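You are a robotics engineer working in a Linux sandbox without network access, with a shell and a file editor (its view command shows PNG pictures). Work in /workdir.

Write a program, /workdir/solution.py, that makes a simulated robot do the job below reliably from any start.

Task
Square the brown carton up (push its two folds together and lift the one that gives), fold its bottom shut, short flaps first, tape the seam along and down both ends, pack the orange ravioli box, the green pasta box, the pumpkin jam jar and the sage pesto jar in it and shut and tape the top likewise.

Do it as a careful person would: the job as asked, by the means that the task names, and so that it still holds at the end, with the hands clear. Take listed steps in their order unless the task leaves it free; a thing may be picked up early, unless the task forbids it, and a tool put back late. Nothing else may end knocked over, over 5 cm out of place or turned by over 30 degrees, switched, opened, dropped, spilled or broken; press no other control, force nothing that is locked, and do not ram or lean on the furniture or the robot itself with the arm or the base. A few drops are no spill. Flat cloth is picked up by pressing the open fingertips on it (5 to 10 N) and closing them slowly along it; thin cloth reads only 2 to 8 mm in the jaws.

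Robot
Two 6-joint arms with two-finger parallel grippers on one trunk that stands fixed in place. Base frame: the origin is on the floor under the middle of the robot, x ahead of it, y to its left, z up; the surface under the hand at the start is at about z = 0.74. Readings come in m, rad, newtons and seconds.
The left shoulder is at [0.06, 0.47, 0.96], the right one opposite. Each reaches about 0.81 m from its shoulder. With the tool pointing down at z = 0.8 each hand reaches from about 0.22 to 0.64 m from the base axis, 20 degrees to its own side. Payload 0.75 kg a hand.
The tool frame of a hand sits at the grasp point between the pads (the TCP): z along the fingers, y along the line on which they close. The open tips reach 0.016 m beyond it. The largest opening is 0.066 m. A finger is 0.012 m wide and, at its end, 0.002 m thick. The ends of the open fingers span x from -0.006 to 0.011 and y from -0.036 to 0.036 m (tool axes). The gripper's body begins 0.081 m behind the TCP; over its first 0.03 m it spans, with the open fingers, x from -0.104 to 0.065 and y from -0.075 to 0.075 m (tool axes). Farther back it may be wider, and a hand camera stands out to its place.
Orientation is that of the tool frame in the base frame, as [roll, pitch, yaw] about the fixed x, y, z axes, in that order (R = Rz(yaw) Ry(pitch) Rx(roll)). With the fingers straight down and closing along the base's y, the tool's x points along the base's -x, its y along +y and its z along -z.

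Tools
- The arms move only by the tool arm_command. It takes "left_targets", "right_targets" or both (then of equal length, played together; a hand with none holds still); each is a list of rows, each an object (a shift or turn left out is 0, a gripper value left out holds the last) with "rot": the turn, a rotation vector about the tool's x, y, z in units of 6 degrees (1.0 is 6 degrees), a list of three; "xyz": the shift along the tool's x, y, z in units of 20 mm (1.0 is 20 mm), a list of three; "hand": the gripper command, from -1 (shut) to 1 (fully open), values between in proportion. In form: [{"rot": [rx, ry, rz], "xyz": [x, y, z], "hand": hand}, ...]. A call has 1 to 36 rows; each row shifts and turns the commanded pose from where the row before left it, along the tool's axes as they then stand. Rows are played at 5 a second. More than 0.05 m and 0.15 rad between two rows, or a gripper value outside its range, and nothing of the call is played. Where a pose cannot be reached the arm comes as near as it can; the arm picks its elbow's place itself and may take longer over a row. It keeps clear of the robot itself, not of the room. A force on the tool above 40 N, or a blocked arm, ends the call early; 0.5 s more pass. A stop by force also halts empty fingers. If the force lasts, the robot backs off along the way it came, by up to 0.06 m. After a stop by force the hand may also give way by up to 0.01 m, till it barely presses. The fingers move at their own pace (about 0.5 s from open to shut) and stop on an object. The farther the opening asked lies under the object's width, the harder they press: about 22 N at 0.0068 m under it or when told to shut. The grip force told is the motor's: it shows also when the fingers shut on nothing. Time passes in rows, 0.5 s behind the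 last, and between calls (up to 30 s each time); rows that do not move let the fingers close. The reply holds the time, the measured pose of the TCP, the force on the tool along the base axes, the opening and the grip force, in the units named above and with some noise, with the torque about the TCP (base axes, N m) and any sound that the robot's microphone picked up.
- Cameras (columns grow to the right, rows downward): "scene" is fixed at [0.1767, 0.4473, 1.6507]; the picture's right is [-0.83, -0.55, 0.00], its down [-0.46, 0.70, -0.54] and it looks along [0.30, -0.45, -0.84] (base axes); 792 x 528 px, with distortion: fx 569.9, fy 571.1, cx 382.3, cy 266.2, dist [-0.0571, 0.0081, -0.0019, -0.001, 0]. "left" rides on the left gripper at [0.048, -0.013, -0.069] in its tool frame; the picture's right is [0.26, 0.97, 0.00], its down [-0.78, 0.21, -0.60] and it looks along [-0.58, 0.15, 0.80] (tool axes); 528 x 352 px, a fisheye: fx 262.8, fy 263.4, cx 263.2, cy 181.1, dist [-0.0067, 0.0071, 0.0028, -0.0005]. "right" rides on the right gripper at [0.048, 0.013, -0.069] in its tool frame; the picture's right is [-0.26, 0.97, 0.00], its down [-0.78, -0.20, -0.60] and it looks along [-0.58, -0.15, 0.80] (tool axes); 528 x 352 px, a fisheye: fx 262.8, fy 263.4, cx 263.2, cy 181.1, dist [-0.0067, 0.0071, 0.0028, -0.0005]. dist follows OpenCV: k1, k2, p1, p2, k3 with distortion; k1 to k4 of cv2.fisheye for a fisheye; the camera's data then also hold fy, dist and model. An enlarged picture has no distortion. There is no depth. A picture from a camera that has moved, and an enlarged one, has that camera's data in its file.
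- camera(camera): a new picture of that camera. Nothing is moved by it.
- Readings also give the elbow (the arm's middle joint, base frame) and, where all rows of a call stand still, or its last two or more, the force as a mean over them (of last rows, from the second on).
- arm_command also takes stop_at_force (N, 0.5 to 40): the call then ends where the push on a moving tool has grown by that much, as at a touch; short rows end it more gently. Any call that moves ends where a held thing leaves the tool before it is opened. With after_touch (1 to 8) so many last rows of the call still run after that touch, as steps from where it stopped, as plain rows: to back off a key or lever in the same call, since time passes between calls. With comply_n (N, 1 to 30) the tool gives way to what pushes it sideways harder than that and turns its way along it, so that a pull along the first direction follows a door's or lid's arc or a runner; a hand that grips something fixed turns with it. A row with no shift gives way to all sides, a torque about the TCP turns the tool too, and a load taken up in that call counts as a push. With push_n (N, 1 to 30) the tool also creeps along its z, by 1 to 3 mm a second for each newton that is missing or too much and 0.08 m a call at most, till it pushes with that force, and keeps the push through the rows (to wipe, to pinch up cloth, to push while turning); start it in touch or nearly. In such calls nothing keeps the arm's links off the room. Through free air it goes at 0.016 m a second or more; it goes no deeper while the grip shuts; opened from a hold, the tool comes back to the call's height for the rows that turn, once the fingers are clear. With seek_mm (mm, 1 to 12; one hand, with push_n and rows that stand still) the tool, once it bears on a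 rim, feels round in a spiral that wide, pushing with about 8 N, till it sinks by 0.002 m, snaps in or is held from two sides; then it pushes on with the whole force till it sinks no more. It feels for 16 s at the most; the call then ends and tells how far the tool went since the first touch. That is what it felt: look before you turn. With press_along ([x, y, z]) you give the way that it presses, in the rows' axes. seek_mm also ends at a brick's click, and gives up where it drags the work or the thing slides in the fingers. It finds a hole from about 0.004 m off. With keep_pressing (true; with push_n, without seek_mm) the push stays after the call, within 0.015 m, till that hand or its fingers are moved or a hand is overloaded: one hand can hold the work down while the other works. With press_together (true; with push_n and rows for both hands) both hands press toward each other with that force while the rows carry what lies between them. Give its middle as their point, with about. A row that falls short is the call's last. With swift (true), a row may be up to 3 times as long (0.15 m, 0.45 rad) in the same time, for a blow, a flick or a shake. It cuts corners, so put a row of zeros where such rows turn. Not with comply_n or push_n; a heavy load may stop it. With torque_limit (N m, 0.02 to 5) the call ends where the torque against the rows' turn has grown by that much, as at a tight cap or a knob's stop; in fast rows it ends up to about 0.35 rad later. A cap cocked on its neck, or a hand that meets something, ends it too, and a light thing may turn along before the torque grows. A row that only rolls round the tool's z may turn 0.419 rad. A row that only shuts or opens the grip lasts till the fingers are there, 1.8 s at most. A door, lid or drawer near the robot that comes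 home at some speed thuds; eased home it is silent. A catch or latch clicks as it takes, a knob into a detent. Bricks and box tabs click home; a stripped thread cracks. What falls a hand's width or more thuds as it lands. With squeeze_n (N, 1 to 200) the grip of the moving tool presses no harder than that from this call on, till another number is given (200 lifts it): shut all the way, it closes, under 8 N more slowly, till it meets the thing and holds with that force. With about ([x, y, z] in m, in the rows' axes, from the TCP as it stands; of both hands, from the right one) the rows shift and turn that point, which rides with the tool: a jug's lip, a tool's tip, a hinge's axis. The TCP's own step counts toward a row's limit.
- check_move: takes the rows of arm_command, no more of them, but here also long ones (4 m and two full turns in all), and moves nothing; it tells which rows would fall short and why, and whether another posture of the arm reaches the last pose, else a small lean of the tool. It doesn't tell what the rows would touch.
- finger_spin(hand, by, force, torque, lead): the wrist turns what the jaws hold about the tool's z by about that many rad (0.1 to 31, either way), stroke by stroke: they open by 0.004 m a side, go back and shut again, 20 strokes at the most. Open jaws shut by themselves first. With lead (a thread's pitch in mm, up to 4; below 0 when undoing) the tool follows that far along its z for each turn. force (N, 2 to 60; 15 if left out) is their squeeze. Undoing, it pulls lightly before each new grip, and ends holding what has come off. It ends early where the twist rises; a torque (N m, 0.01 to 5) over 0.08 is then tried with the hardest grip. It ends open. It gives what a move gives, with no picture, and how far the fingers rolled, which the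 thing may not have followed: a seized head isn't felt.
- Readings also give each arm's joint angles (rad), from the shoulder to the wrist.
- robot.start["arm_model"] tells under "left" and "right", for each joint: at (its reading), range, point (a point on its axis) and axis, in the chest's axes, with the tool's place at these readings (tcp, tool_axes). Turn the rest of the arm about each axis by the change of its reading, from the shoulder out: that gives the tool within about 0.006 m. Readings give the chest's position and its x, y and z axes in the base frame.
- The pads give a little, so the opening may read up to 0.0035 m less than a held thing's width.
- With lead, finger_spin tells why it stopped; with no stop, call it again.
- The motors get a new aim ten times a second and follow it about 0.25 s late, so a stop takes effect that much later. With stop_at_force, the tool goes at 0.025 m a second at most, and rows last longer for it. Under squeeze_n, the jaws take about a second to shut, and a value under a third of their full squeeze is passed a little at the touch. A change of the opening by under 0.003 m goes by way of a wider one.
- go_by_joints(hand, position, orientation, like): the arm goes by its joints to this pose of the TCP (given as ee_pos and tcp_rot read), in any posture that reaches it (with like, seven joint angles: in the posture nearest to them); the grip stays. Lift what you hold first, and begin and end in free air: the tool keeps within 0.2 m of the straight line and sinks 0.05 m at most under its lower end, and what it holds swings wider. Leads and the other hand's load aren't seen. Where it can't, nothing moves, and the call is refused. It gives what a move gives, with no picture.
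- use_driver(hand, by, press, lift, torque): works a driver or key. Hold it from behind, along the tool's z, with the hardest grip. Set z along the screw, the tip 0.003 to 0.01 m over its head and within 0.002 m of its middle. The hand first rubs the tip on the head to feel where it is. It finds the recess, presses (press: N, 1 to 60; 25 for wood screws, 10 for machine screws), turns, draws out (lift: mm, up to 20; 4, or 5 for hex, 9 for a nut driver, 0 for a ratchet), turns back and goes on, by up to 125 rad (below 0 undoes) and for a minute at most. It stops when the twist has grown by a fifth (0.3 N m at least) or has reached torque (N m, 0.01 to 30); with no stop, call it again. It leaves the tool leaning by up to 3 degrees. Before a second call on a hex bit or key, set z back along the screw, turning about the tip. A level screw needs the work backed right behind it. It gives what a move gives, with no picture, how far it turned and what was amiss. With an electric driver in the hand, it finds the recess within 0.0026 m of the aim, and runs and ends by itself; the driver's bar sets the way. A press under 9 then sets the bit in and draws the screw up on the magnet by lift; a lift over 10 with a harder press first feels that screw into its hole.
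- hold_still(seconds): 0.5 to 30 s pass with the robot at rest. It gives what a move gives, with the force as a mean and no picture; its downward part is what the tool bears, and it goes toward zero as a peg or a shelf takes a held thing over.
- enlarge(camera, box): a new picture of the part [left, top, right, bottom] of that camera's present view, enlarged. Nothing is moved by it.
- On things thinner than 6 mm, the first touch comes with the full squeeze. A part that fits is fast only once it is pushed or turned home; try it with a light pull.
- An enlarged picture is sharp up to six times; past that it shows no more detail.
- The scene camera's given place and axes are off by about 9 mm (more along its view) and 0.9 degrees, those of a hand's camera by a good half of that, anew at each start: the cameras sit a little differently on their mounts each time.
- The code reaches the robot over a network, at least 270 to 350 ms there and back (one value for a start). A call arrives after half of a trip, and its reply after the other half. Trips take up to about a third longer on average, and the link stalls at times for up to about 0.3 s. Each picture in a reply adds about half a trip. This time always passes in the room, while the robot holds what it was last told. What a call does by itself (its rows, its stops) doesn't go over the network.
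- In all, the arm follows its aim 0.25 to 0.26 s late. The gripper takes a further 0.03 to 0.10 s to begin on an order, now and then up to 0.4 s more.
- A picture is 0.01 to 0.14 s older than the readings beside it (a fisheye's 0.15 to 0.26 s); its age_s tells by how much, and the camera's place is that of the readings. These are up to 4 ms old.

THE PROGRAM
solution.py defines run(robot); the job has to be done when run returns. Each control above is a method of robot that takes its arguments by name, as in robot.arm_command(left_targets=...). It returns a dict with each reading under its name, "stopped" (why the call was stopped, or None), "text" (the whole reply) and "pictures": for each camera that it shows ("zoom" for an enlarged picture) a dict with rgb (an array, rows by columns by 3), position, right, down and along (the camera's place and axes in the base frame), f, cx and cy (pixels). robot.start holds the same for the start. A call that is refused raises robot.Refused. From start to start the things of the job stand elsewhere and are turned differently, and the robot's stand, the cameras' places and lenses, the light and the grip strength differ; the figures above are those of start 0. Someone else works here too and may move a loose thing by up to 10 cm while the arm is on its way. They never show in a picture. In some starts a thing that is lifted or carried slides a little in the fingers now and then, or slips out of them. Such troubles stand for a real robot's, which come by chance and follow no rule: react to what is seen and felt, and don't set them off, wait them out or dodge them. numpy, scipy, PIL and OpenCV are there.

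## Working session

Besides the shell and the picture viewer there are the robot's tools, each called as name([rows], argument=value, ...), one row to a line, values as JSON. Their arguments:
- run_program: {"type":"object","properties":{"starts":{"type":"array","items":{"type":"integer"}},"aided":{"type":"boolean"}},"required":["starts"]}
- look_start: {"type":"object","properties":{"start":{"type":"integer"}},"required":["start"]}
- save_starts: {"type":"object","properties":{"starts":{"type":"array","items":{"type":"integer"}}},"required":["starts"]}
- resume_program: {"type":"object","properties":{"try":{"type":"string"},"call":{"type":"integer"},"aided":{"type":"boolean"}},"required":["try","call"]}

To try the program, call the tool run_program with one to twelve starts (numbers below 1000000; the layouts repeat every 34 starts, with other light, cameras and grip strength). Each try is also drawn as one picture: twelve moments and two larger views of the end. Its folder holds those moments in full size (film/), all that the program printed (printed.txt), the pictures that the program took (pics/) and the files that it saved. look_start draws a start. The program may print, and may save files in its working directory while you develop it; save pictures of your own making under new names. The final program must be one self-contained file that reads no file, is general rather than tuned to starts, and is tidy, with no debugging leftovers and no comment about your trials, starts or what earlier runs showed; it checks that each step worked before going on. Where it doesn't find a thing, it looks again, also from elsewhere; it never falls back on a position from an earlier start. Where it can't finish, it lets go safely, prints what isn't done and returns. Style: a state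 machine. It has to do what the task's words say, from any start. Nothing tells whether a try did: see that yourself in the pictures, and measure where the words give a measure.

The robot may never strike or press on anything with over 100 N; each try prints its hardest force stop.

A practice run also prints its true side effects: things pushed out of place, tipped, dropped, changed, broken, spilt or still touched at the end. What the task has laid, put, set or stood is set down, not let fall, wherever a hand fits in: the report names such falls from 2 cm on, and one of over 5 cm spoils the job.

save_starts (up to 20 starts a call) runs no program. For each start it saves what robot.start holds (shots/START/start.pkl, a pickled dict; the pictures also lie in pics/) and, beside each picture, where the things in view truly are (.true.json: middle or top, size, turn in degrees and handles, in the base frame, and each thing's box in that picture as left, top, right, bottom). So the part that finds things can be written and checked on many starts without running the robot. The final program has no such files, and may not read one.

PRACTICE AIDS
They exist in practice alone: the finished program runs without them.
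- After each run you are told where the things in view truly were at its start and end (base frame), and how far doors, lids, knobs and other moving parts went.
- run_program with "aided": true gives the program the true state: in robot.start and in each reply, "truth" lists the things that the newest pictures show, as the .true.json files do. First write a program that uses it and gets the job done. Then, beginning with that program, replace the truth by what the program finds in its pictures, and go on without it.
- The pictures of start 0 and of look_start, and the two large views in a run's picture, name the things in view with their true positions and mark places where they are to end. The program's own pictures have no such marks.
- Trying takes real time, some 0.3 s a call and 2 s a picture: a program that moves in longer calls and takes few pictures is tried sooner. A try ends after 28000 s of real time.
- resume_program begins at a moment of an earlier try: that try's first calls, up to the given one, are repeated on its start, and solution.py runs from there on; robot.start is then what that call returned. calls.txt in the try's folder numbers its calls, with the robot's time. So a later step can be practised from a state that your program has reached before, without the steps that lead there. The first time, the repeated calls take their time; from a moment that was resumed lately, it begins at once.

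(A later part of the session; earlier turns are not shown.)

```bash
cd /workdir && cat src/c_moves.py
```

```text
# ------------------------------------------------------------------------------- hands on the carton

SQUEEZE = 13
GRIP_DEPTH = 0.019                          # from the top of a good down to the fingertips
GUN_GRIP = np.array([-0.05, -0.0167, 0])    # on the handle, in the gun's axes
HELD_GUN = turn(Z, 180) @ turn(Y, 47) @ np.diag([-1.0, 1, -1])      # the hanging gun's axes, in the tool's axes
HELD_ROLLER = np.array([0.137, 0.038, 0.14])
ROLLED_OVER = np.array([0, 0, 1.3, 0, 1.4, 2.8])


def lifted(pair, height):
    return [aim and aim.moved(Z * height) for aim in pair]


def raised(pair, z=CLEAR):
    return [aim and aim.moved(Z * max(0, z - aim.point[2])) for aim in pair]


def samples(path, count=12):
    return [path(s) for s in np.linspace(0, 1, count + 1)]


def resting(arm):
    return Aim([0.27, 0.42 * arm.side, 1.05], leaning(-X, 0), opening=OPEN)


def corner_at(diagonal):
    """The angle to which the carton's corners have opened when its two folds are a diagonal apart."""
    return np.degrees(np.arccos((diagonal ** 2 - LENGTH ** 2 - WIDTH ** 2) / (2 * LENGTH * WIDTH)))


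def on_flat(flat, up, force=0.0):
    """A fingertip of each hand on the flat carton."""
    return [Aim(at_height(flat.point(0, along), TABLE + 0.011 + up), leaning(np.sign(along) * flat.v, lean), -Z * force, 0.0)
            for along, lean in ((0.155, 25), (-0.09, 5))]


def on_folds(fold, v, angle, tilt, force):
    """Both hands in the grooves of the folds of a carton opened to an angle, its left fold lifted by a tilt."""
    slope = angle - tilt
    crease = fold - v * LENGTH
    left = crease + LENGTH * (v * cos(tilt) + Z * sin(tilt)) - Z * 0.008 * ramp(tilt, 0, 10)
    right = at_height(crease - v * (WIDTH * cos(slope) + 0.011), TABLE + WIDTH * sin(slope) - mix(0.005, 0.012, ramp(angle, 45, 65)))
    push = unit(left - right) * force
    return (Aim(left, leaning(v, np.clip(max(slope - 33, tilt - 10), 22, 52)), -0.6 * push, 0.04),
            Aim(right, leaning(-v, max(15, tilt - 30)), push, 0.04))


def on_corner(held, side, corner, gap=0.0):
    """The shut left fingertips on the left wall, across from the middle of the long wall that is held (1: the far one)."""
    point = held.point(-side * 0.12 * sin(corner), side * 0.12 * cos(corner) + HALF + gap, 0.025)
    return Aim(point, leaning(held.v, 36), opening=0.0), None


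def on_ends(box, gap=0.0, force=0.0):
    """The open fingertips of both hands against the end walls."""
    normal = turn(Z, box.corner - 90) @ box.v
    return [Aim(box.point(0, side * LENGTH / 2, 0.02) + side * normal * (CARD + 0.004 + gap), leaning(side * normal, 31),
                -side * box.v * force, OPEN) for side in (1, -1)]


def on_pivots(place, roll, gap=0.0, force=0.0):
    """The shut fingertips edge on against the end walls, rolled about the level line through a place."""
    pair = []
    for side, first, last in ((1, 22, 31), (-1, 26, 36)):
        slope = mix(first, last, roll / 180) * cos(roll) - side * 8 * sin(roll)
        axes = turn(place.v, -roll) @ leaning(side * place.v, 90 - slope) @ turn(Z, -90)
        pair.append(Aim(place.point(0, side * (HALF + 0.001 + gap)), axes, -side * place.v * force, 0.0))
    return pair


def by_flap(place, tilt, slant, opening=None):
    """The right jaws across the edge of a long flap, which is level at a tilt of 0 and upright at 90."""
    axes = place.axes @ turn(Y, tilt) @ tool_axes([cos(slant), sin(slant), 0], -Y)
    return None, Aim(place.middle, axes, opening=opening)


def on_flap(hinge, inward, angle, radius, off):
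    """A point off the outer face of a flap that is folded inward from upright by an angle."""
    return hinge + radius * (Z * cos(angle) + inward * sin(angle)) + off * (Z * sin(angle) - inward * cos(angle))


def on_short_flaps(box, angle, off):
    """The shut fingers on both short flaps, turned so that they pass between the long ones."""
    pair, radius = [], np.interp(angle, [55, 90, 138], [0.044, 0.035, 0.046])
    for side in (1, -1):
        axes = leaning(side * box.v, mix(32, 17, ramp(angle, 80, 145))) @ turn(Z, -90 * side)
        hinge = box.point(0, side * LENGTH / 2, HEIGHT / 2 - CARD)
        pair.append(Aim(on_flap(hinge, -side * box.v, angle, radius, off), axes, opening=0.0))
    return pair


def on_far_flap(box, angle, off):
    """The nearer fingertip of the open left hand on the far flap."""
    hinge = box.point(WIDTH / 2 + 0.034, 0.06 + 0.015 * ramp(angle, 60, 90), HEIGHT / 2)
    point = on_flap(hinge, -box.u, angle, mix(0.054, 0.046, ramp(angle, 30, 90)), off)
    return Aim(point, leaning(box.v, 36 + 6 * ramp(angle, 60, 90)), opening=OPEN), None


def on_near_flap(box, angle, off):
    """Both right fingertips on the near flap."""
    point = on_flap(box.point(-WIDTH / 2, 0.03, HEIGHT / 2), box.u, angle, mix(0.06, 0.05, ramp(angle, 30, 90)), off)
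    return None, Aim(point, leaning(-box.u, mix(22, 38, ramp(angle, 0, 60))), opening=OPEN)


def outside(hand, box, angle):
    """A hand well outside its long flap, which stands at an angle."""
    return [aim and aim.moved(side * 0.04 * ramp(-angle, 5, 55) * box.u)
            for aim, side in zip(hand(box, angle - 15, 0.018), (1, -1))]


def between_short_flaps(box, up, opening):
    """The right fingers in the gap between the short flaps' ends, clear of both long flaps."""
    return Aim(box.point(-0.034, 0, HEIGHT / 2 + up), leaning(-box.u, 0), opening=opening)


def in_long_flaps(box, angle, off):
    """The shut fingers inside the long flaps, bent outward by an angle: the left at the near one."""
    near, far = (on_flap(box.point(side * WIDTH / 2, along, HEIGHT / 2), side * box.u, angle, 0.054, off)
                 for side, along in ((-1, 0.035), (1, 0.005)))
    return Aim(near, leaning(box.v, 46), opening=0.0), Aim(far, leaning(-box.v, 25), opening=0.0)


def astride_seam(box, angle, off):
    """The left fingertips across the left end of the seam, the farther one on the far flap."""
    opening = mix(OPEN, 0.052, ramp(angle, 50, 90))
    point = on_flap(box.point(WIDTH / 2 - opening / 2, 0.08, HEIGHT / 2), -box.u, angle, 0.048, off)
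    return Aim(point, leaning(box.v, 42), opening=opening), None


def beside_seam(box, off):
    """The shut left fingers on the far flap, leant out of the tape gun's way."""
    point = box.point(0.052, 0.02, HEIGHT / 2 + CARD + off)
    return Aim(point, leaning(turn(Z, 50) @ box.u, 50), opening=0.0), None


def with_gun(box, along, up, rake):
    """The tape gun's roller over the seam, up from the carton's top; the handle is raked forward by an angle.

    The gun can swivel in the jaws to one side, so it is leant to the other, where its handle lies on the camera.
    """
    nose = -Z * cos(rake) - box.v * sin(rake)
    lean = np.interp(along, [-HALF, -0.1, 0.1, HALF], [0, 2, 6, 10])
    axes = np.column_stack([nose, np.cross(-box.u, nose), -box.u]) @ turn(Y, lean) @ HELD_GUN.T
    return Aim(box.point(0, along, HEIGHT / 2 + CARD + up), axes)


def on_handle(gun, side):
    """The jaws from above across the tape gun's handle, with the camera on the side of its nose (1) or its end (-1)."""
    return Aim(gun.point(*GUN_GRIP) - Z * (TIP[2] + 0.001), leaning(side * gun.u, 0), opening=0.05)


def on_gun(arm, gun):
    """The jaws across the tape gun's handle for taping, rolled over as far as the wrist allows."""
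    aim = on_handle(gun, 1)
    beyond = max(0, arm.solve(aim, ROLLED_OVER)[5] - 3.0)
    return Aim(aim.point, turn(Z, np.degrees(beyond)) @ aim.axes, opening=0.05)


def hand_corners(aim):
    """The outermost points of the fingers, the gripper's rail, its motor and its camera."""
    corners = [[x, y, -0.091] for x in (-0.022, 0.022) for y in (-0.075, 0.075)]
    corners += [[x, y, -0.1] for x in (-0.112, 0.065) for y in (-0.021, 0.021)]
    corners += [[0, side * y, z] for side in (-1, 1) for y, z in ((0.036, 0), (0.05, -0.05))]
    return aim.point + np.array(corners) @ aim.axes.T


def on_good(good, side, lean, sideways=0.0):
    """The open jaws across a good, the wrist leant toward a side that is square to the closing line."""
    axes = leaning(side, lean) @ turn(X, sideways)
    point = at_height(good.middle, good.middle[2] + good.size[2] / 2 - GRIP_DEPTH - 0.004 * sin(lean) - 0.02 * sin(abs(sideways)))
    return Aim(point + level(axes[:, 2]) * 0.008, axes, opening=OPEN)


def in_carton(box, good, across, along, lean, tilt):
    """The right hand with a good just over the carton's floor, the wrist tilted away from the nearer end wall."""
    axes = turn(box.u, np.copysign(tilt, along)) @ leaning(-box.u, lean)
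    height = good.size @ [abs(sin(lean)) / 2, sin(tilt) / 2, cos(tilt)] - GRIP_DEPTH * cos(tilt)
    return Aim(at_height(box.point(across, along), TABLE + 2 * CARD + height + 0.001), axes)
```

```bash
cd /workdir && sed -n 1,450p src/d_job.py
```

```text
# ----------------------------------------------------------------------------------------- the job

PINCH = HEIGHT / 2 + FLAP - 0.022           # from the carton's middle to where a flap is pinched
PIVOT = 0.026                               # from the middle of an end wall toward the top, where it balances
WALL = HALF + ROLLER                        # from the carton's middle to the roller on an end wall
SETBACKS = 12                               # after so many, the job is given up
BERTHS = {"orange ravioli box": (0.003, 0.066, -4, 22), "green pasta box": (0.003, -0.066, -4, 22),
          "pumpkin jam jar": (0.034, 0, 6, 0), "sage pesto jar": (-0.028, 0, -14, 0)}     # across, along, lean, tilt


class Job:
    """The state machine. Each state is a method that returns the name of the next one, or None at the end."""

    def __init__(self, robot):
        self.rig = Rig(robot)
        self.left, self.right = self.rig.arms
        self.eyes = Eyes(self.rig)
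        self.state = "survey"
        self.box = None                     # the carton, as it was last seen or is now expected
        self.suspects = []                  # what else it may look like after the last step
        self.board = self.edge = self.spot = None       # the gift board, the table's near edge, the place for taping
        self.goods, self.good = {}, None    # those that wait to be packed, and the one that is due
        self.held = None                    # the hand that holds this one, and where it took it
        self.slipped = set()                # the goods that have fallen from a hand
        self.gun = self.home = None         # where the tape gun lies, None once it is taken up, and where it belongs
        self.lead = NONE                    # by how much the gun's roller is off its reading
        self.bare = TAPE_WAY                # where tape is still wanted
        self.twist = 0.0                    # by how much the right jaws turn a flap that they grip
        self.spring = {1: 4.0, -1: 4.0}     # by how much the corners spring back, either way
        self.tries = Counter()
        self.setbacks = 0
        self.faults = []

    def step(self):
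        try:
            self.state = getattr(self, self.state)()
        except (Trouble, self.rig.robot.Refused) as trouble:
            print(f"{self.state}: {trouble}")
            self.setbacks += 1
            self.state = "recover" if self.setbacks < SETBACKS + 4 else "report"

    def retry(self, what, limit):
        """Count an attempt at something, in the carton's present stance; how many there were before."""
        key = what, self.box and self.box.stance
        self.tries[key] += 1
        if self.tries[key] > limit:
            self.setbacks = max(self.setbacks, SETBACKS)
            raise Trouble(f"no success with {what}")
        return self.tries[key] - 1

    def park(self):
        self.rig.rise(CLEAR)
        self.rig.enter([resting(arm) for arm in self.rig.arms])

    def find_carton(self, arms=None):
        self.box = self.eyes.carton([self.box, *self.suspects], arms, 40 if self.suspects else 20)
        self.suspects = []
        return self.box

    def home_in(self, arm, thing, grasp, see, distances):
        """Near a thing with the hand at grasp(thing), and see(sight, thing) at each distance; None unless it stays put."""
        for distance in distances:
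            aim = grasp(thing)
            self.rig.reach(self.rig.only(arm, aim.moved(-distance * aim.axes[:, 2])), pace=0.025)
            before, thing = thing, see(self.eyes.close_look(arm), thing)
            if thing is None or not thing.near(before, 0.04, 25):
                return None
        return thing if thing.near(before, 0.012, 8) else None

    # Keeping track

    def survey(self):
        self.eyes.calibrate()
        box = self.eyes.carton([Carton(Place([0.4, -0.2, 0], 0), LYING, 2)], turns=30)
        self.board, self.goods = self.eyes.board(list(BERTHS))
        self.gun = self.eyes.gun(Place([0.42, -0.52, 0], 0), 60)
        self.edge = min(0.31, box.middle[0] - 0.15)
        self.box, self.spot = box, choose_spot(self.board, self.edge)
        return "draw_near"

    def review(self):
        """Go on from what the carton now looks like."""
        if self.home and not (self.gun and self.gun.near(self.home, 0.028, 16)):
            return "straighten_gun"
        box = self.find_carton()
        if box.stance == LYING:
            return "stand_up" if box.corner > 67 else "square_up" if box.corner > 12 else "draw_near"
        if box.stance == UPRIGHT and self.goods:
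            return "next_good" if box.flaps[1] < -42 else "spread_flap"
        self.bare = self.eyes.bare(box) if box.taped else TAPE_WAY
        if self.bare and self.tries["taping", box.stance] < 4:
            return "line_up"
        if not box.taped:
            raise Trouble("the tape does not hold the flaps")
        if self.bare:
            self.faults.append(f"the tape on the {'bottom' if box.stance == ON_FLAPS else 'top'} has gaps")
        return "turn_over" if box.stance == ON_FLAPS else "finish"

    def recover(self):
        """Put back what a hand holds, and get both hands clear."""
        rig = self.rig
        if self.home and not self.gun and self.holds(self.right, 0.012):
            return "return_gun"
        if self.held and self.holds(self.held[0], 0.025):
            arm, grasp = self.held
            rig.rise(0.99, [arm])
            rig.travel(*[rig.only(arm, aim) for aim in (raised([grasp], 0.99)[0], grasp.moved(0.02 * Z))], learn=1.0)
            rig.go(rig.only(arm, grasp), pace=SLOW)
        self.held = None
        for arm in rig.arms:
            arm.restart()
            arm.work_at(TIP)
            rig.grip(arm, min(OPEN, arm.opening + 0.03))
        rig.go([arm.aim.moved(0.02 * (Z - arm.axes[:, 2])) for arm in rig.arms], pace=SLOW)
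        self.park()
        return "report" if self.setbacks >= SETBACKS else "review" if self.box else "survey"

    def holds(self, arm, width):
        """Whether shut jaws stay wider than a width."""
        self.rig.grip(arm, 0.0, 3)
        return arm.opening > width

    def finish(self):
        self.park()
        return "report"

    def report(self):
        stance = self.box.stance if self.box else LYING
        undone = [*["the carton is not squared up"] * (stance == LYING),
                  *["its bottom is not shut and taped"] * (stance == LYING or stance == ON_FLAPS and not self.box.taped),
                  *[f"the {name} is not packed" for name in (self.goods if self.box else BERTHS)],
                  *["its top is not shut and taped"] * (stance != UPRIGHT or not self.box.taped),
                  *["the tape gun is not back in its place"] * bool(self.home and not self.gun), *self.faults]
        print("Not done: " + "; ".join(undone) if undone else "Done.")

    # Squaring the carton up

    def draw_near(self):
        """Slide the flat carton to where both hands reach its folds with ease."""
        rig, flat = self.rig, self.box
        goal = choose_flat_place(rig, flat, self.board, self.edge)
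        self.note("goal", goal.middle - flat.middle, goal.yaw - flat.yaw)
        if not flat.near(goal, 0.005, 1):
            above = on_flat(flat, 0.02)
            rig.enter(raised(above, 0.92), above, on_flat(goal, 0))
            rig.reach(above, pace=0.025)
            rig.bear(on_flat(flat, 0), 9)
            ups = [arm.point[2] - aim.point[2] for arm, aim in zip(rig.arms, on_flat(flat, 0))]
            rig.insist(lambda s: [aim.moved(Z * up, -6 * Z) for aim, up in zip(on_flat(flat.toward(goal, s), 0), ups)],
                       2, 0.01, learn=0)
            rig.go(on_flat(goal, 0.03), learn=1.0)
            self.box = goal
            self.find_carton()
        return "square_up"

    def square_up(self):
        """The left hand is the stop; the right one pushes its fold toward it, and both bend the corners far over."""
        rig, box = self.rig, self.box
        margin = 0.018 + 0.004 * (self.retry("squaring up", 12) % 3)
        fold = at_height(box.point(0, (LENGTH + WIDTH * cos(box.corner)) / 2), TABLE)
        left, right = on_folds(fold, box.v, box.corner, 0, 0)
        beside = Aim(fold + margin * box.v + 0.014 * Z, left.axes, opening=0.04), right.moved(-margin * box.v)
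        beside = raised(beside, TABLE + 0.014)
        self.suspects = [Carton(box, LYING, corner) for corner in (2, 26, 62)]
        rig.enter(raised(beside, 0.92), beside)
        rig.reach(lifted(beside, 0.025), pace=0.025)
        rig.reach(beside)
        if box.corner < 12:
            fold, angle = self.crack(beside)
        else:
            rig.bear((beside[0].moved(-0.012 * Z), None), 8.5)
            fold, angle = self.left.point, box.corner
        if angle is None or not self.crease(fold, angle):
            rig.go([arm.aim.moved(0.03 * arm.side * box.v + 0.01 * Z) for arm in rig.arms], pace=SLOW)
        return "review"

    def crack(self, beside):
        """Push the flat carton's folds together and lift the right one; the left fold, and the angle it gave by."""
        rig, v = self.rig, self.box.v
        if not rig.bear(lifted(beside, -0.012), 8.5):
            return None, None
        left, right = (Aim(arm.point, aim.axes) for arm, aim in zip(rig.arms, beside))
        floor = right.point[2]
        rig.go((left.moved(NONE, -5 * Z), right.moved(0.006 * Z)), pace=SLOW)
        rig.reach((None, right.moved(0.0038 * Z)), within=0.002)
        right = right.moved(v * ((left.point - right.point) @ v - 0.378) + 0.0038 * Z)
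        for _ in range(3):
            rig.go((None, right.moved(-0.008 * v)), pace=SLOW, learn=0.7)
            rig.go((None, right.moved(NONE, 5 * v)), pace=SLOW, learn=0.7)
            self.note("planted", self.right.point[2] - floor, (self.left.point - self.right.point) @ v)
            if abs(self.right.point[2] - floor - 0.004) < 0.002:
                break
        rig.go((left.moved(NONE, -6 * v - 9 * Z), right.moved(NONE, 14 * v)), pace=SLOW)
        push = np.clip(14 + 0.9 * (21 + self.right.force @ v), 10, 26)
        rig.go((None, right.moved(NONE, push * v)), pace=SLOW)
        self.note("span", push, self.left.point - left.point, self.right.point - right.point, self.left.force, self.right.force)
        span = (self.left.point - self.right.point) @ v
        right = right.moved(v * ((self.right.point - right.point) @ v))

        def lifting(height, more=0):
            point = right.point + Z * height + v * (span - np.sqrt(span ** 2 - height ** 2))
            return None, Aim(point, right.axes, (push + more) * unit(left.point - point))
        if self.left.point[2] < left.point[2] + 0.002 and rig.go(*map(lifting, (0.03, 0.06, 0.095)), pace=0.004):
            given = span - norm(self.left.point - self.right.point)
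            self.note("given", given, self.right.point[2] - floor, self.left.force, self.right.force)
            if 0.004 < given < 0.022:
                rig.go(lifting(0.1, 8), pace=0.004)
                given = span - norm(self.left.point - self.right.point)
                self.note("given", given)
            if given > 0.011 and self.left.point[2] < left.point[2] + 0.006:
                return at_height(self.left.point, left.point[2] + 0.001), corner_at(LENGTH + WIDTH - given)
            rig.go((left, lifting(0.05, -8)[1]), pace=SLOW)
        rig.go(*[(left, lifting(0.005, more)[1]) for more in (-10, -push - 10)], pace=SLOW)
        return None, None

    def crease(self, fold, angle):
        """Bend the corners far past square and keep them there, so that they spring back to about square."""
        rig, v = self.rig, self.box.v

        def opening(s):
            now = mix(angle, 138, s)
            return on_folds(fold, v, now, 62 * ramp(now, 58, 138), mix(5, 3, ramp(now, 70, 100)))

        def easing(s):
            left, right = on_folds(fold, v, mix(138, 96, s), mix(62, 12, s), 2 * (1 - s))
            return left, right.moved(Z * 0.014 * ramp(s, 0.3, 1), right.force)
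        if not (rig.go(opening(0), pace=SLOW) and rig.follow(lambda s: opening(0.55 * s), 0.012)
                and rig.insist(lambda s: opening(0.55 + 0.45 * s), 2, 0.012, learn=0.5)):
            return False
        self.note("deep", norm(self.left.point - self.right.point))
        rig.wait(100)
        rig.insist(easing, 3, 0.01, learn=0.5)
        self.note("eased", self.left.force, self.right.force)
        rig.go((self.left.aim.moved(0.018 * v - 0.004 * Z), None), pace=0.004)
        rig.go((self.left.aim.moved(0.02 * v + 0.03 * Z), self.right.aim.moved(-0.03 * v + 0.01 * Z)), pace=SLOW)
        rig.go((self.left.aim.moved(0.02 * v + 0.04 * Z), self.right.aim.moved(-0.02 * v + 0.04 * Z)), learn=1.0)
        self.box = Carton(Place(fold - v * (HALF + 0.02), self.box.yaw), LYING, 78)
        self.suspects = [Carton(self.box, LYING, 42)]
        return True

    def stand_up(self):
        """Lift the carton by its upper bottom flap, and stand it on its top flaps."""
        rig = self.rig
        box, goal = self.box, Place(at_height(self.spot.middle - 0.015 * Y + 0.01 * X, ON_FLAPS), 15)
        top = WIDTH * sin(box.corner) + CARD
        grasp = Place(at_height(box.point(-PINCH, -WIDTH / 2 * cos(box.corner)), TABLE + top), box.yaw)
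        end = Place(goal.point(WIDTH / 2, 0, PINCH), goal.yaw)

        def swung(s, slant):
            tilt = mix(15, 95, s)
            height = max(top + 0.018, 0.231 * sin(min(tilt - 6, 58)) + top * cos(min(tilt - 6, 58)) + 0.006 * s)
            place = Place(at_height(mix(grasp.middle, end.middle, s), TABLE + height), mix(box.yaw, end.yaw, ramp(s, 0.5, 1)))
            return by_flap(place, tilt, slant)
        self.retry("standing the carton up", 5)
        slant = max(range(0, 31, 6), key=lambda slant: self.right.room([swung(s, slant)[1] for s in np.linspace(0, 1, 9)]))
        before = by_flap(Place(grasp.point(-0.045, 0, 0.012), box.yaw), 15, slant, OPEN)
        rig.enter(lifted(before, 0.1), before, *samples(lambda s: swung(s, slant)))
        rig.reach(before, pace=0.025)
        rig.reach(by_flap(Place(grasp.point(up=0.004), box.yaw), 15, slant, OPEN))
        self.note("astride", slant)
        rig.go(by_flap(Place(grasp.point(0.003, 0, 0.018), box.yaw), 15, slant, 0.0), pace=0.003)
        rig.grip(self.right, 0.0, 3)
        self.box, self.suspects = Carton(goal, ON_FLAPS, box.corner), [box]
        rig.follow(lambda s: swung(0.5 * s, slant), learn=0.7)
        rig.follow(lambda s: swung(0.5 + 0.5 * s, slant), learn=0.7)
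        self.note("swung", self.right.opening)
        rig.go(lifted(by_flap(end, 93, slant), 0.012), pace=0.01, learn=0.7)
        rig.go(lifted(by_flap(end, 90, slant), -0.003), pace=SLOW)
        self.note("down")
        rig.grip(self.right, 0.04)
        return "review"

    def line_up(self):
        """Bring the carton to the work spot, with its corners square."""
        for tries in range(9):
            box = self.box
            empty = box.stance == ON_FLAPS and box.flaps[:2].max() < 20
            if not (box.near(self.spot, 0.028 + 0.002 * tries, 7) and gun_stretch(box) < 0.574 + 0.0015 * tries
                    and gap_between(outline(box, WIDTH / 2 + CARD, HALF), outline(self.board, 0.1, 0.15)) > 0.008):
                (self.shift if empty else self.slide)(box.at(self.spot))
            elif abs(box.corner - 91) > 3 + tries / 3 and empty:
                self.true_up(1 if box.corner < 90 else -1)
            else:
                return "hold_seam" if box.taped else "fold_short_flap"
        raise Trouble("the carton does not line up")

    def by_long_flap(self, wall, along=0.0):
        """The right jaws on an upright long flap, turned back by what they were seen to twist the carton."""
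        return by_flap(Place(wall.point(0, along, PINCH), wall.yaw - self.twist), 90, 0)[1]

    def shift(self, goal):
        """Lift the open carton by its near flap, and set it down at a goal."""
        rig = self.rig
        grasp, end = ((None, self.by_long_flap(box.long_wall(-1))) for box in (self.box, goal))
        rig.enter((None, grasp[1].moved(0.07 * Z).opened(OPEN)), end)
        rig.reach(lifted(grasp, 0.04), grasp)
        rig.grip(self.right, 0.0, 3)
        rig.go(lifted(grasp, 0.018), lifted(end, 0.018), pace=0.01, learn=1.0)
        rig.go(lifted(end, -0.003), pace=SLOW)
        rig.grip(self.right, 0.04)
        self.box = goal
        self.twist = np.clip(self.twist + self.find_carton().yaw - goal.yaw, -9, 9)

    def true_up(self, side):
        """Hold one long flap and push the other long wall along, a little past square, for the corners spring back."""
        rig, box = self.rig, self.box
        held = box.long_wall(side)
        grasp = self.by_long_flap(held, -0.04).opened(OPEN)
        beside = on_corner(held, side, box.corner, 0.03)[0]
        rig.enter((beside.moved(0.14 * Z + 0.02 * held.v), grasp.moved(0.07 * Z)), (beside, grasp))
        rig.reach((beside, grasp.moved(0.04 * Z)), (beside, grasp), pace=0.025)
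        rig.grip(self.right, 0.0, 3)
        rig.insist(lambda s: on_corner(held, side, mix(box.corner - 10 * side, 91 + self.spring[side] * side, s)), 2, SLOW)
        self.note("pushed")
        rig.go(on_corner(held, side, 90 - 10 * side, 0.02), pace=SLOW)
        rig.grip(self.right, 0.04)
        self.box = Carton(Place(held.point(-side * WIDTH / 2), held.yaw), ON_FLAPS, 91, box.flaps)
        self.spring[side] = np.clip(self.spring[side] + side * (91 - self.find_carton().corner), -3, 15)

    # Shutting one end

    def fold_short_flap(self):
        """One hand folds a short flap far over, the right one first; the other keeps the light carton from sliding."""
        rig, box = self.rig, self.box
        standing = [k for k in (1, 0) if box.flaps[2 + k] < 64]
        if not standing:
            return "fold_far_flap"
        self.retry("the short flaps", 8)

        def hands(angle, off, gap):
            pair = on_ends(box, gap)
            pair[standing[0]] = on_short_flaps(box, angle, off)[standing[0]]
            return pair

        def folding(s):
            angle = 138 * ramp(s, 0.1, 1)
            return hands(angle, mix(0.028, 0.004, ramp(s, 0, 0.2)), 0)
        wide = hands(0, 0.028, 0.028)
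        rig.enter(raised(wide), wide, *samples(folding, 36))
        rig.reach(wide, pace=0.025)
        rig.go(folding(0), pace=SLOW, learn=0.7)
        if not rig.insist(folding, 5, 0.009):
            raise Trouble("a short flap jams")
        self.note("bent")
        rig.wait(8)
        rig.follow(lambda s: hands(mix(138, 92, s), 0.004 + 0.02 * s * s, 0.02 * ramp(s, 0.5, 1)), 0.012, learn=1.0)
        box.flaps[2 + standing[0]] = 80
        self.find_carton()
        return "fold_short_flap"

    def fold(self, pair, angle, force):
        """Shut a long flap that stands at an angle, with a hand at pair(angle, distance from the flap), and bear on it."""
        def path(s):
            now = mix(angle - 15, 80, s)
            return pair(now, mix(0.018, 0.004, ramp(now, angle, max(35, angle + 10))))
        rig = self.rig
        rig.go(path(0), pace=0.009)
        for part in range(5):
            moved = rig.follow(lambda s: path((part + s) / 5), 0.009, learn=0.6)
            self.note("fold", *[arm.force for arm in rig.arms])
            if not moved or max(norm(arm.point - arm.aim.point) for arm in rig.arms) > 0.019:
                raise Trouble("a long flap jams")
        rig.bear(pair(90, 0.01), force, 0.03)

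    def fold_far_flap(self):
        """The short flaps spring up and would jam the far one, so the right hand holds them down meanwhile."""
        rig, box = self.rig, self.box
        self.retry("the long flaps", 7)
        far, tuck = box.flaps[1], box.flaps[:2].max() < 28
        edge = FLAP * cos(box.flaps[2:].min()) - CARD
        start = outside(on_far_flap, box, far)[0], between_short_flaps(box, edge + 0.02, 0.035) if tuck else None
        rig.enter(raised(start), start, (on_far_flap(box, 90, 0)[0], start[1]))
        rig.reach(start, pace=0.025)
        if tuck:
            rig.go((None, between_short_flaps(box, edge - 0.013, 0.035)), pace=SLOW, learn=1.0)
            rig.grip(self.right, OPEN)
            self.note("clamped", self.right.opening, self.right.force, self.right.point - box.point(up=HEIGHT / 2))
            for up in np.linspace(edge - 0.013, -0.023, 5)[1:]:
                rig.go((None, between_short_flaps(box, up, OPEN)), pace=0.004, learn=0.6)
                self.note("held", self.right.opening, self.right.force, self.right.point - box.point(up=HEIGHT / 2))
                if self.right.force[2] > 25:
                    break
        self.suspects = [Carton(box, box.stance, box.corner, [box.flaps[0], angle, 80, 80]) for angle in (15, 50)]
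        self.fold(lambda angle, off: on_far_flap(box, angle, off), far, 15)
        self.note("far", self.left.point - on_far_flap(box, 90, 0.004)[0].point)
        if tuck:
            rig.grip(self.right, 0.03)
        box.flaps[1:] = 90
        if self.find_carton([self.right]).flaps[1] < 78:
            raise Trouble("the far flap is not shut")
        return "fold_near_flap"

    def fold_near_flap(self):
        """The left hand still bears on the far flap, which keeps the short ones down and the carton in place."""
        rig, box = self.rig, self.box
        start = outside(on_near_flap, box, box.flaps[0])
        rig.enter(raised(start), start, on_near_flap(box, 90, 0))
        rig.reach(start, pace=0.025)
        self.suspects = [Carton(box, box.stance, box.corner, [angle, 50, 85, 85]) for angle in (box.flaps[0], 50)]
        self.fold(lambda angle, off: on_near_flap(box, angle, off), box.flaps[0], 13)
        self.note("near", self.right.point - on_near_flap(box, 90, 0.004)[1].point)
        return "hold_flaps"

    def hold_flaps(self):
        """The left hand takes over both long flaps, so that the right one is free for the tape gun."""
        rig, box = self.rig, self.box
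        rig.grip(self.right, 0.02)
        rig.follow(lambda s: on_far_flap(box, mix(90, 35, s), 0.004 + 0.02 * s * s), 0.012, learn=1.0)
        above = astride_seam(box, 25, 0.015)
        rig.reach(lifted(on_far_flap(box, 35, 0.024), 0.04), lifted(above, 0.02), above)
        self.note("above")
        rig.insist(lambda s: astride_seam(box, mix(25, 83, s), mix(0.015, 0.007, ramp(s, 0, 0.3))), 3, SLOW)
        rig.bear(astride_seam(box, 90, 0.011), 20, 0.03)
        rig.go((None, self.right.aim.moved(0.04 * Z)), pace=0.01, learn=1.0)
        box.flaps[:] = 90
        if self.find_carton([self.right]).flaps[:2].min() < 78:
            raise Trouble("the long flaps are not shut")
        return "fetch_gun"

    def hold_seam(self):
        """The left hand steadies a carton whose tape is to be mended."""
        above = astride_seam(self.box, 90, 0.035)
        self.rig.enter(raised(above), above)
        self.rig.reach(above, pace=0.025)
        self.rig.bear(astride_seam(self.box, 90, 0.011), 20, 0.03)
        return "fetch_gun"

    # Taping

    def near_gun(self, grasp, posture):
        """Bring the right hand over the tape gun's handle, at grasp(gun); the gun."""
        rig, right = self.rig, self.right
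        for _ in range(4):
            gun = self.eyes.gun(self.gun or self.home, 60 if self.gun else 180)
            rig.swing((None, right.solve(grasp(gun).moved(0.16 * Z), posture)), (None, grasp(gun).opening))
            gun = self.home_in(right, gun, grasp, lambda sight, last: self.eyes.gun_in(sight, last, 20), (0.075, 0.065))
            if gun:
                return gun
        raise Trouble("the tape gun is not where it was seen")

    def fetch_gun(self):
        rig, right, box = self.rig, self.right, self.box
        self.suspects = [Carton(box, box.stance, box.corner, [50, 50, 85, 85])]
        self.retry("fetching the tape gun", 6)
        gun = self.near_gun(lambda gun: on_gun(right, gun), ROLLED_OVER)
        grip = on_gun(right, gun)
        rig.reach((None, grip))
        rig.grip(right, 0.0, 6, squeeze_n=12)
```

```bash
cd /workdir && sed -n 451,871p src/d_job.py
```

```text
        self.gun, self.home = None, self.home or gun
        rig.go((None, grip.moved(0.11 * Z + 0.025 * gun.u).opened(None)), pace=0.012)
        rig.go((None, grip.moved(0.26 * Z + 0.025 * gun.u).opened(0.0)), learn=1.0)
        rig.grip(right, 0.0, 3, squeeze_n=200)
        self.note("gun up", right.opening)
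        self.check_gun()
        return "tape_start"

    def check_gun(self):
        if not 0.012 < self.right.opening < 0.03:
            raise Trouble("the tape gun is not held right")

    def at_seam(self, along, up, rake):
        """The right hand's aim for a station of the roller."""
        return with_gun(self.box, along, up, rake).moved(self.lead + self.box.u * 0.011 * ramp(along, 0.04, WALL))

    def sight(self, along, up, rake):
        """Show the roller to the left hand's camera, and lead the right hand by what the roller is off."""
        for higher in (0, 0.012):
            self.rig.reach((None, self.at_seam(along, up + higher, rake)))
            self.check_gun()
            roller = self.eyes.roller(self.box)
            if roller is not None and norm(self.right.point - roller) < 0.045:
                self.lead = self.right.point - roller
                self.note("lead", self.lead @ self.box.axes)
                return

    def dab(self, aim, normal, first, limit):
        """Press the roller on till tape is heard to come off the roll; how far off the face that was, or None."""
        rig, heard, opening = self.rig, self.rig.sounds.count("rip"), self.right.opening
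        for off in np.arange(first, limit, -0.003):
            moved = rig.go((None, aim.moved(normal * off, -normal)), pace=SLOW, learn=0.5)
            if rig.sounds.count("rip") > heard:
                return off
            if not moved or self.right.opening > opening + 0.002 or self.right.force @ normal > 27 - 16 * normal[2]:
                break
        self.note("miss", off, self.right.opening - opening)
        return None

    def dabs(self, stations, normal, stand_off, search=(0,)):
        """Dab the tape on one face at the stations where it is wanted, at first also beside them; False if none took it."""
        rig, first, limit, count = self.rig, stand_off - 0.004, -0.033, 0
        for station in stations:
            way = np.copysign(min(abs(station[0]), HALF) - min(0, station[1]), station[0])
            if np.abs(np.subtract(self.bare, way)).min() > 0.025:
                continue
            self.check_gun()
            for aside in search[:1 if count else None]:
                aim = self.at_seam(*station).moved(aside * self.box.u)
                rig.reach((None, aim.moved(normal * stand_off)), within=0.004)
                off = self.dab(aim, normal, first, limit)
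                self.note(str([round(x * 1000) if abs(x) < 1 else round(x) for x in station]) + f" {int(off is not None)}{'SNAP' * rig.sounds.count('snap')}", off or 0, aside)
                if off is not None:
                    count, first, limit, stand_off = count + 1, off + 0.009, off - 0.021, off + 0.022
                rig.go((None, aim.moved(normal * stand_off)), pace=0.01, learn=1.0)
                if off is not None:
                    self.lead = self.lead + aside * self.box.u
                    break
        return count > 0 or self.box.taped

    def tape_start(self):
        rig, box = self.rig, self.box
        again = self.retry("taping", 4)
        self.lead = NONE
        self.right.work_at(HELD_ROLLER)
        rig.enter(*[(None, self.at_seam(*station)) for station in (
            (-WALL - 0.04, 0.08, 0), (-WALL, -0.05, -55), (0, 0, 18), (WALL, 0, 68))])
        rig.travel((None, self.at_seam(-WALL - 0.02, 0.05, -55)))
        self.sight(-WALL - 0.02, 0.035, -55)
        rig.travel((None, self.at_seam(-WALL - 0.03, 0.02, -55)))
        rig.sounds = ""
        if not self.dabs([(-WALL, up, -55) for up in (-0.042, -0.025, -0.009)], -box.v, 0.028, (0, 0.015, -0.015)) and not again:
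            raise Trouble("no tape sticks to the first end wall")
        rig.travel((None, self.at_seam(-WALL - 0.014, -0.008, -10)), (None, self.at_seam(-WALL - 0.012, 0.035, 0)))
        self.sight(-0.1, 0.036, 18)
        self.dabs([(along, ROLLER, 18) for along in (-0.094, -0.068)], Z, 0.018)
        self.sight(-0.042, 0.03, 18)
        if not self.dabs([(along, ROLLER, 18) for along in (-0.042, -0.016)], Z, 0.014):
            raise Trouble("no tape sticks to the flaps")
        box.flaps[:], box.taped = 90, True
        self.sight(-0.016, 0.03, 18)
        return "hold_beside"

    def hold_beside(self):
        rig, box = self.rig, self.box
        rig.go((self.left.aim.moved(0.05 * Z), None), pace=0.012, learn=1.0)
        rig.reach(beside_seam(box, 0.05), beside_seam(box, 0.015))
        rig.bear(beside_seam(box, 0.004), 18)
        return "tape_end"

    def tape_end(self):
        rig = self.rig
        self.dabs([(along, ROLLER, 18) for along in (0.012, 0.04, 0.068, 0.092, 0.112)], Z, 0.014)
        rig.travel((None, self.at_seam(WALL + 0.03, 0.04, 30)), (None, self.at_seam(WALL + 0.04, 0.012, 68)), learn=1.0)
        self.dabs([(WALL, up, 68) for up in (-0.004, -0.021, -0.038)], self.box.v, 0.036, (0, 0.015, -0.015))
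        return "cut"

    def cut(self):
        self.rig.travel(*[(None, self.at_seam(*station)) for station in (
            (WALL + 0.04, -0.04, 60), (WALL + 0.045, 0.03, 35), (WALL + 0.045, 0.11, 20))])
        self.note("cut")
        return "return_gun"

    def return_gun(self):
        """The gun hangs nose down in the jaws, and swings level as the nose comes to bear on the table."""
        rig, right, home = self.rig, self.right, self.home
        grip = on_gun(right, home).opened(None)
        rig.go((self.left.aim.moved(0.05 * Z), None), pace=0.012, learn=1.0)
        rig.rise(CLEAR, [self.left])
        rig.enter((resting(self.left), None))
        rig.rise(CLEAR - 0.03, [right])
        right.work_at(TIP)
        rig.swing((None, right.solve(grip.moved(0.33 * Z), ROLLED_OVER)))
        self.note("over")
        rig.reach((None, grip.moved(0.17 * Z + 0.05 * home.u)))
        rig.go((None, grip.moved(0.1 * Z + 0.025 * home.u)), pace=0.01)
        self.note("nose")
        rig.go((None, grip.moved(0.04 * Z + 0.004 * home.u)), (None, grip), pace=0.01)
        self.note("laid")
        self.leave_gun(grip)
        return "review" if self.setbacks < SETBACKS else "recover"

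    def leave_gun(self, grip):
        """Let go of the tape gun, and see how it lies."""
        self.rig.grip(self.right, 0.05, squeeze_n=200)
        self.rig.reach((None, grip.moved(0.07 * Z).opened(0.05)))
        self.gun = self.eyes.gun_in(self.eyes.close_look(self.right), self.home, 60)

    def straighten_gun(self):
        """Drag the tape gun back to where it belongs."""
        rig, right = self.rig, self.right
        self.retry("laying the tape gun back", 4)
        self.gun = self.near_gun(lambda gun: on_handle(gun, -1), ROLLED_OVER * [1, 1, 1, 1, 1, 0])
        if not self.gun.near(self.home, 0.02, 10):
            gun = Place(self.gun.middle, self.home.yaw + wrap(self.gun.yaw - self.home.yaw))
            rig.reach((None, on_handle(gun, -1)))
            rig.grip(right, 0.0, 5)
            rig.insist(lambda s: (None, on_handle(gun.toward(self.home, s), -1).moved(0.003 * Z).opened(0.0)), 2, SLOW)
            self.leave_gun(on_handle(self.home, -1))
        return "review"

    # Turning the carton over

    def slide(self, goal):
        """Take the carton between both hands, and bring it to a goal."""
        rig, box = self.rig, self.box
        wide = on_ends(box, 0.03)
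        rig.enter(raised(wide), wide, *samples(lambda s: on_ends(box.toward(goal, s))))
        rig.reach(wide, on_ends(box, 0.018), pace=0.025)
        rig.go(on_ends(box), on_ends(box, -0.003, 10), pace=SLOW)
        gap = (self.left.point - self.right.point) @ box.v / 2 - HALF - 0.004
        self.note("clamped", gap)

        def carried(s):
            return lifted(on_ends(box.toward(goal, ramp(s, 0.1, 0.9)), gap, 10), 0.01 * min(ramp(s, 0, 0.1), ramp(s, 1, 0.9)))
        if not rig.insist(carried, 3, 0.01, learn=0.6):
            raise Trouble("sliding stopped")
        self.note("slid")
        rig.go(on_ends(goal, gap), on_ends(goal, gap + 0.025), pace=SLOW, learn=1.0)
        self.box = goal
        self.find_carton()

    def turn_over(self):
        """Take the carton between two fingertips, and roll both hands half a turn."""
        rig = self.rig
        self.retry("turning the carton over", 4)
        goal = choose_packing_place(self.home, self.board, self.edge)
        self.slide(self.box.at(goal))
        box = self.box
        first, last = Place(box.point(up=-PIVOT), box.yaw), Place(goal.point(up=PIVOT - 0.002), goal.yaw)

        def rolled(s, gap, force=SQUEEZE):
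            place, high = first.toward(last, ramp(s, 0.15, 0.85)), min(ramp(s, 0, 0.15), 1 - ramp(s, 0.85, 1))
            return on_pivots(Place(at_height(place.middle, mix(place.middle[2], 0.91, high)), place.yaw),
                             180 * ramp(s, 0.1, 0.87), gap, force)
        wide = rolled(0, 0.03, 0)
        self.park()
        rig.enter(raised(rolled(0, 0.07, 0), 0.9), wide, *samples(lambda s: rolled(s, 0), 24))
        rig.reach(wide, rolled(0, 0.018, 0), pace=0.025)
        rig.go(rolled(0, 0, 0), rolled(0, -0.003), pace=SLOW)
        gap = (self.left.point - self.right.point) @ box.v / 2 - HALF - 0.001
        self.note("clamped", gap, self.left.force, self.right.force)
        self.box, self.suspects = Carton(goal, UPRIGHT, 180 - box.corner), [box]
        for part in range(4):
            if not rig.follow(lambda s: rolled((part + s) / 4, gap), 0.012, learn=0.6):
                raise Trouble("turning stopped")
            self.note("rolled", norm(self.left.point - self.right.point))
        rig.go(rolled(1, gap, 0), rolled(1, gap + 0.025, 0), pace=SLOW, learn=1.0)
        self.park()
        return "review"

    # Packing

    def spread_flap(self):
        """The hand is wider than the carton, so the far flap is bent out of its way; the left holds the near one."""
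        rig, box = self.rig, self.box
        self.retry("spreading the far flap", 5)
        first = -box.flaps[1] - 5
        start = in_long_flaps(box, -box.flaps[0], -CARD / 2)[0].opened(OPEN), in_long_flaps(box, first, 0.018)[1]
        rig.enter(raised(start), start, (start[0], in_long_flaps(box, 100, 0)[1]))
        rig.reach(lifted(start, 0.04), start, pace=0.025)
        rig.grip(self.left, 0.0, 4)
        rig.insist(lambda s: (None, in_long_flaps(box, mix(first, 105, ramp(s, 0.1, 1)), mix(0.018, 0.002, ramp(s, 0, 0.2)))[1]),
                   4, 0.009)
        self.note("spread")
        rig.wait(6)
        rig.follow(lambda s: (None, in_long_flaps(box, mix(105, 50, s), 0.002 + 0.02 * s * s)[1]), 0.012, learn=1.0)
        rig.grip(self.left, 0.04)
        box.flaps[1] = -58
        return "review"

    def others(self):
        """The goods that wait for their turn."""
        return [good for name, good in self.goods.items() if name != self.good.name]

    def obstacles(self):
        return [carton_solid(self.box), *map(good_solid, self.others())]

    def next_good(self):
        name, self.good = next(iter(self.goods.items()))
        self.retry(f"the {name}", 9)
        guesses = [Good(name, self.good.middle, self.good.yaw, tipped).standing(self.board)
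                   for tipped in (False, True)[:1 + (name in self.slipped and not self.good.round)]]
        try:
            good = self.eyes.good(self.left if self.good.middle[1] > -0.2 else self.right, guesses, self.obstacles())
        except Trouble:
            if name not in self.slipped or np.any(np.abs(self.box.local(self.good.middle)[:2]) > [WIDTH, HALF + 0.02]):
                raise
            self.faults.append(f"the {self.goods.pop(name).name} fell into the carton")
            return "review"
        self.good = self.goods[name] = good.standing(self.board)
        return "pack" if packing_grasp(self.right, self.good, self.box)[0] < 0.03 else "bring_near"

    def pick(self, arm, planned):
        """Grip the good that is due, with a grasp planned for where it was seen; the grasp, or None if it was missed."""
        rig, seen = self.rig, self.good
        rig.rise(CLEAR)
        rig.enter([None if other is arm else resting(other) for other in rig.arms])
        rig.enter(rig.only(arm, raised([planned.moved(-0.1 * planned.axes[:, 2])], 0.99)[0]), rig.only(arm, planned))
        good = self.home_in(arm, seen, lambda good: planned.carried(seen, good),
                            lambda sight, last: self.eyes.good_in(sight, last, 20, self.obstacles()), (0.1, 0.045))
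        if good is None:
            return None
        grasp, self.good = planned.carried(seen, good), good
        rig.reach(rig.only(arm, grasp.moved(-0.03 * grasp.axes[:, 2])), within=0.002)
        rig.go(rig.only(arm, grasp), pace=SLOW)
        rig.grip(arm, 0.0, 5)
        self.note("gripped", arm.opening)
        if abs(arm.opening - good.size[1]) > 0.007:
            rig.grip(arm, OPEN)
            return None
        self.held = arm, grasp.opened(None)
        return self.held[1]

    def carry(self, *aims, **options):
        """Move the held good through some aims. A stop may be a false reading, or the good may have slipped out."""
        arm, good = self.held[0], self.good
        for way in (aims, aims[-1:]):
            if self.rig.go(*[self.rig.only(arm, aim) for aim in way], **options) and arm.opening > 0.025:
                return
            if not self.holds(arm, 0.025):
                self.goods[good.name] = good.at(Place(arm.point, good.yaw))
                self.slipped.add(good.name)
                raise Trouble(f"the {good.name} slipped out")
        raise Trouble(f"something is in the way of the {good.name}")

    def bring_near(self):
        """The left hand sets the good down where the right one gets at it."""
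        rig, left = self.rig, self.left
        grasp = self.pick(left, fetching_grasp(left, self.good, self.box)[1])
        if grasp:
            goal = choose_relay(rig, self.good, grasp, self.others(), self.box, self.board, self.edge)
            release = grasp.carried(self.good, goal)
            self.note("relay", goal.middle, goal.yaw)
            self.carry(grasp.moved(0.075 * Z), learn=1.0)
            self.carry(release.moved(0.08 * Z), learn=1.0)
            self.carry(release.moved(0.02 * Z), learn=1.0)
            rig.go((release.moved(-0.002 * Z), None), pace=0.004)
            rig.grip(left, OPEN)
            self.held, self.goods[goal.name] = None, goal
            rig.go((left.aim.moved(-0.05 * left.aim.axes[:, 2]), None), learn=1.0)
        return "next_good"

    def pack(self):
        rig, right = self.rig, self.right
        grasp = self.pick(right, packing_grasp(right, self.good, self.box)[1])
        if not grasp:
            return "next_good"
        berth = in_carton(self.box, self.good, *BERTHS[self.good.name])
        entry = berth.moved(-self.box.v * self.box.local(berth.point - 0.09 * berth.axes[:, 2])[1])
        above = raised([entry], 0.99)[0]
        self.carry(raised([grasp], 0.99)[0], learn=1.0)
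        if not rig.swing((None, right.solve(above, right.planned))):
            self.carry(right.aim)
        self.carry(above.moved(-0.03 * Z), learn=1.0)
        self.note("above")
        self.carry(entry.moved(0.015 * Z), pace=0.01)
        rig.go((None, berth.moved(0.008 * Z)), (None, berth), pace=0.01)
        self.note("in")
        rig.grip(right, OPEN)
        self.held = None
        del self.goods[self.good.name]
        rig.go((None, berth.moved(-0.04 * berth.axes[:, 2])), (None, entry.moved(0.07 * Z)), pace=0.01, learn=1.0)
        self.note("out")
        return "review"


# ------------------------------------------------------------------------------------- choices

def outline(place, half_u, half_v):
    return np.array([place.point(a * half_u, b * half_v) for a, b in ((1, 1), (-1, 1), (-1, -1), (1, -1))])


def gap_between(one, other):
    """Width of the widest strip along a side that parts two rectangles; below zero where they overlap."""
    normals = [unit(level(corners[0] - corners[k])) for corners in (one, other) for k in (1, 3)]
    return max(max((one @ n).min() - (other @ n).max(), (other @ n).min() - (one @ n).max()) for n in normals)


def gun_stretch(box):
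    """How far the right arm has to stretch to tape both end walls."""
    arm = Arm("right")
    arm.work = HELD_ROLLER
    return max(arm.stretch(with_gun(box, *station)) for station in ((-WALL - 0.02, 0.02, -55), (WALL + 0.03, 0, 68)))


def choose_spot(board, edge):
    """Where to shut and tape the carton: off the board, on the table, and with both its ends in the gun's reach."""
    def cost(spot):
        gap = gap_between(outline(spot, WIDTH / 2 + CARD, HALF), outline(board, 0.1, 0.15))
        x, y = spot.middle[:2]
        return norm([x - 0.355, y + 0.15 + 0.4 * (x - 0.35)]) + 10 * max(0, 0.02 - gap) + 5 * max(0, edge + 0.085 - x)
    return min((Place([x, y, TABLE], 43.5 - 75 * (x - 0.35) + 100 * (y + 0.15))
                for x in np.arange(0.335, 0.42, 0.01) for y in np.arange(-0.22, -0.12, 0.005)), key=cost)


def choose_flat_place(rig, flat, board, edge):
    """The nearest place for the flat carton at which both hands get at its folds, and it can rise past the robot."""
    def cost(place):
        corners = outline(place, 0.126, 0.185)
        gap = gap_between(corners, outline(board, 0.1, 0.15))
        room = gap_between(outline(Place(place.point(0, 0.185), place.yaw), 0.02, 0.02), outline(board, 0.1, 0.15))
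        left = rig.left.stretch(Aim(at_height(place.point(0, 0.2), TABLE), leaning(place.v, 19)))
        right = rig.right.stretch(Aim(at_height(place.point(0, -0.2), TABLE), leaning(-place.v, 15)))
        return (norm(place.middle - flat.middle) + 0.002 * abs(place.yaw - flat.yaw) + 5 * max(0, left - 0.545)
                + 2 * max(0, 0.3 - right) + 0.015 * max(0, place.yaw - 18) + 6 * max(0, 0.02 - gap, 0.015 - room)
                + 3 * max(0, edge + 0.07 - place.middle[0]) + 6 * max(0, 0.19 - corners[:, 0].min()))
    others = [Place(flat.middle + [x, y, 0], flat.yaw + yaw) for x in np.arange(-0.09, 0.061, 0.015)
              for y in np.arange(-0.03, 0.121, 0.015) for yaw in range(-24, 31, 6)]
    best = min(others, key=cost)
    return flat.at(best) if cost(best) < cost(flat) - 0.04 else flat


def choose_packing_place(gun, board, edge):
    """Where to fill the carton: square to both hands, and far enough right to leave room beside it."""
    def cost(place):
        carton = outline(place, WIDTH / 2 + CARD, HALF)
        return (norm(level(place.middle - [0.385, -0.215, 0])) + 5 * max(0, edge + 0.075 - place.middle[0])
                + 10 * max(0, 0.035 - gap_between(carton, outline(gun, 0.154, 0.063)))
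                + 10 * max(0, 0.03 - gap_between(carton, outline(board, 0.1, 0.15))))
    return min((Place([x, y, UPRIGHT], 8) for x in np.arange(0.365, 0.43, 0.01) for y in np.arange(-0.235, -0.12, 0.01)),
               key=cost)


def crowding(aim, box):
    """How far a hand comes into the room that the open carton needs."""
    points = box.local(hand_corners(aim))
    across = WIDTH / 2 + 0.02 + FLAP * (points[:, 2] > 0) * (points[:, 0] > 0)
    inside = np.minimum(across - np.abs(points[:, 0]), HALF + 0.02 - np.abs(points[:, 1]))
    return max(0, inside.max())


def grip_sides(arm, good):
    """The level directions to which the hand's camera may point when it grips a good."""
    if good.round:
        return [turn(Z, yaw) @ unit(level(arm.shoulder - good.middle)) for yaw in (0, 30, -30)]
    return [good.u, -good.u]


def packing_grasp(arm, good, box):
    """What speaks against the right hand's taking a good as it stands, and the best grasp."""
    def cost(aim):
        roll = abs(arm.postures(aim)[0][5])
        return 10 * max(0, arm.stretch(aim) - 0.59) + 2 * crowding(aim, box) + 0.003 * roll + max(0, roll - 2.6)
    best = min((on_good(good, side, 0) for side in grip_sides(arm, good)), key=cost)
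    return cost(best), best


def fetching_grasp(arm, good, box):
    """What speaks against a hand's fetching a good, and its grasp: as upright as its reach and the carton allow."""
    def cost(option):
        side, lean, sideways = option
        aim = on_good(good, *option)
        return (max(0, arm.stretch(aim) - 0.575) + 2 * crowding(aim, box) + 0.00005 * lean + 0.0003 * abs(sideways)
                + 0.00004 * sideways ** 2 - 0.002 * side @ unit(arm.shoulder - good.middle))
    best = min(((side, lean, sideways) for side in grip_sides(arm, good) for lean in range(0, 41, 5)
                for sideways in range(-28, 29, 4)), key=cost)
    return cost(best), on_good(good, *best)


def choose_relay(rig, good, grasp, others, box, board, edge):
    """The good at a free place that both hands reach."""
    def cost(goal):
        release = grasp.carried(good, goal)
        corners = outline(goal, *good.size[:2] / 2)
        clear_of_rim = max(gap_between(corners, outline(board, 0.1, 0.15)),
                           ([0.1, 0.15] - np.abs(board.local(corners)[:, :2])).min())
        nearest = min([gap_between(corners, outline(other, *other.size[:2] / 2)) for other in others] + [1])
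        return (3 * max(0, rig.right.stretch(on_good(goal, -Y, 0)) - 0.565) + packing_grasp(rig.right, goal, box)[0]
                + 4 * max(0, rig.left.stretch(release) - 0.575) + 4 * crowding(release, box)
                + 0.8 * max(0, 0.012 - clear_of_rim) + 6 * max(0, 0.035 - nearest)
                + 6 * max(0, edge + 0.04 - goal.middle[0]) + 0.05 * abs(goal.middle[0] - 0.36)
                + 0.02 * max(0, abs(rig.left.postures(release)[0][5]) - 1.2))
    return min((good.at(Place([x, y, 0], good.yaw + spin)).standing(board) for x in np.arange(0.28, 0.43, 0.02)
                for y in np.arange(-0.03, 0.11, 0.02) for spin in range(-90, 91, 30)), key=cost)


def run(robot):
    job = Job(robot)
    while job.state:
        job.step()
```

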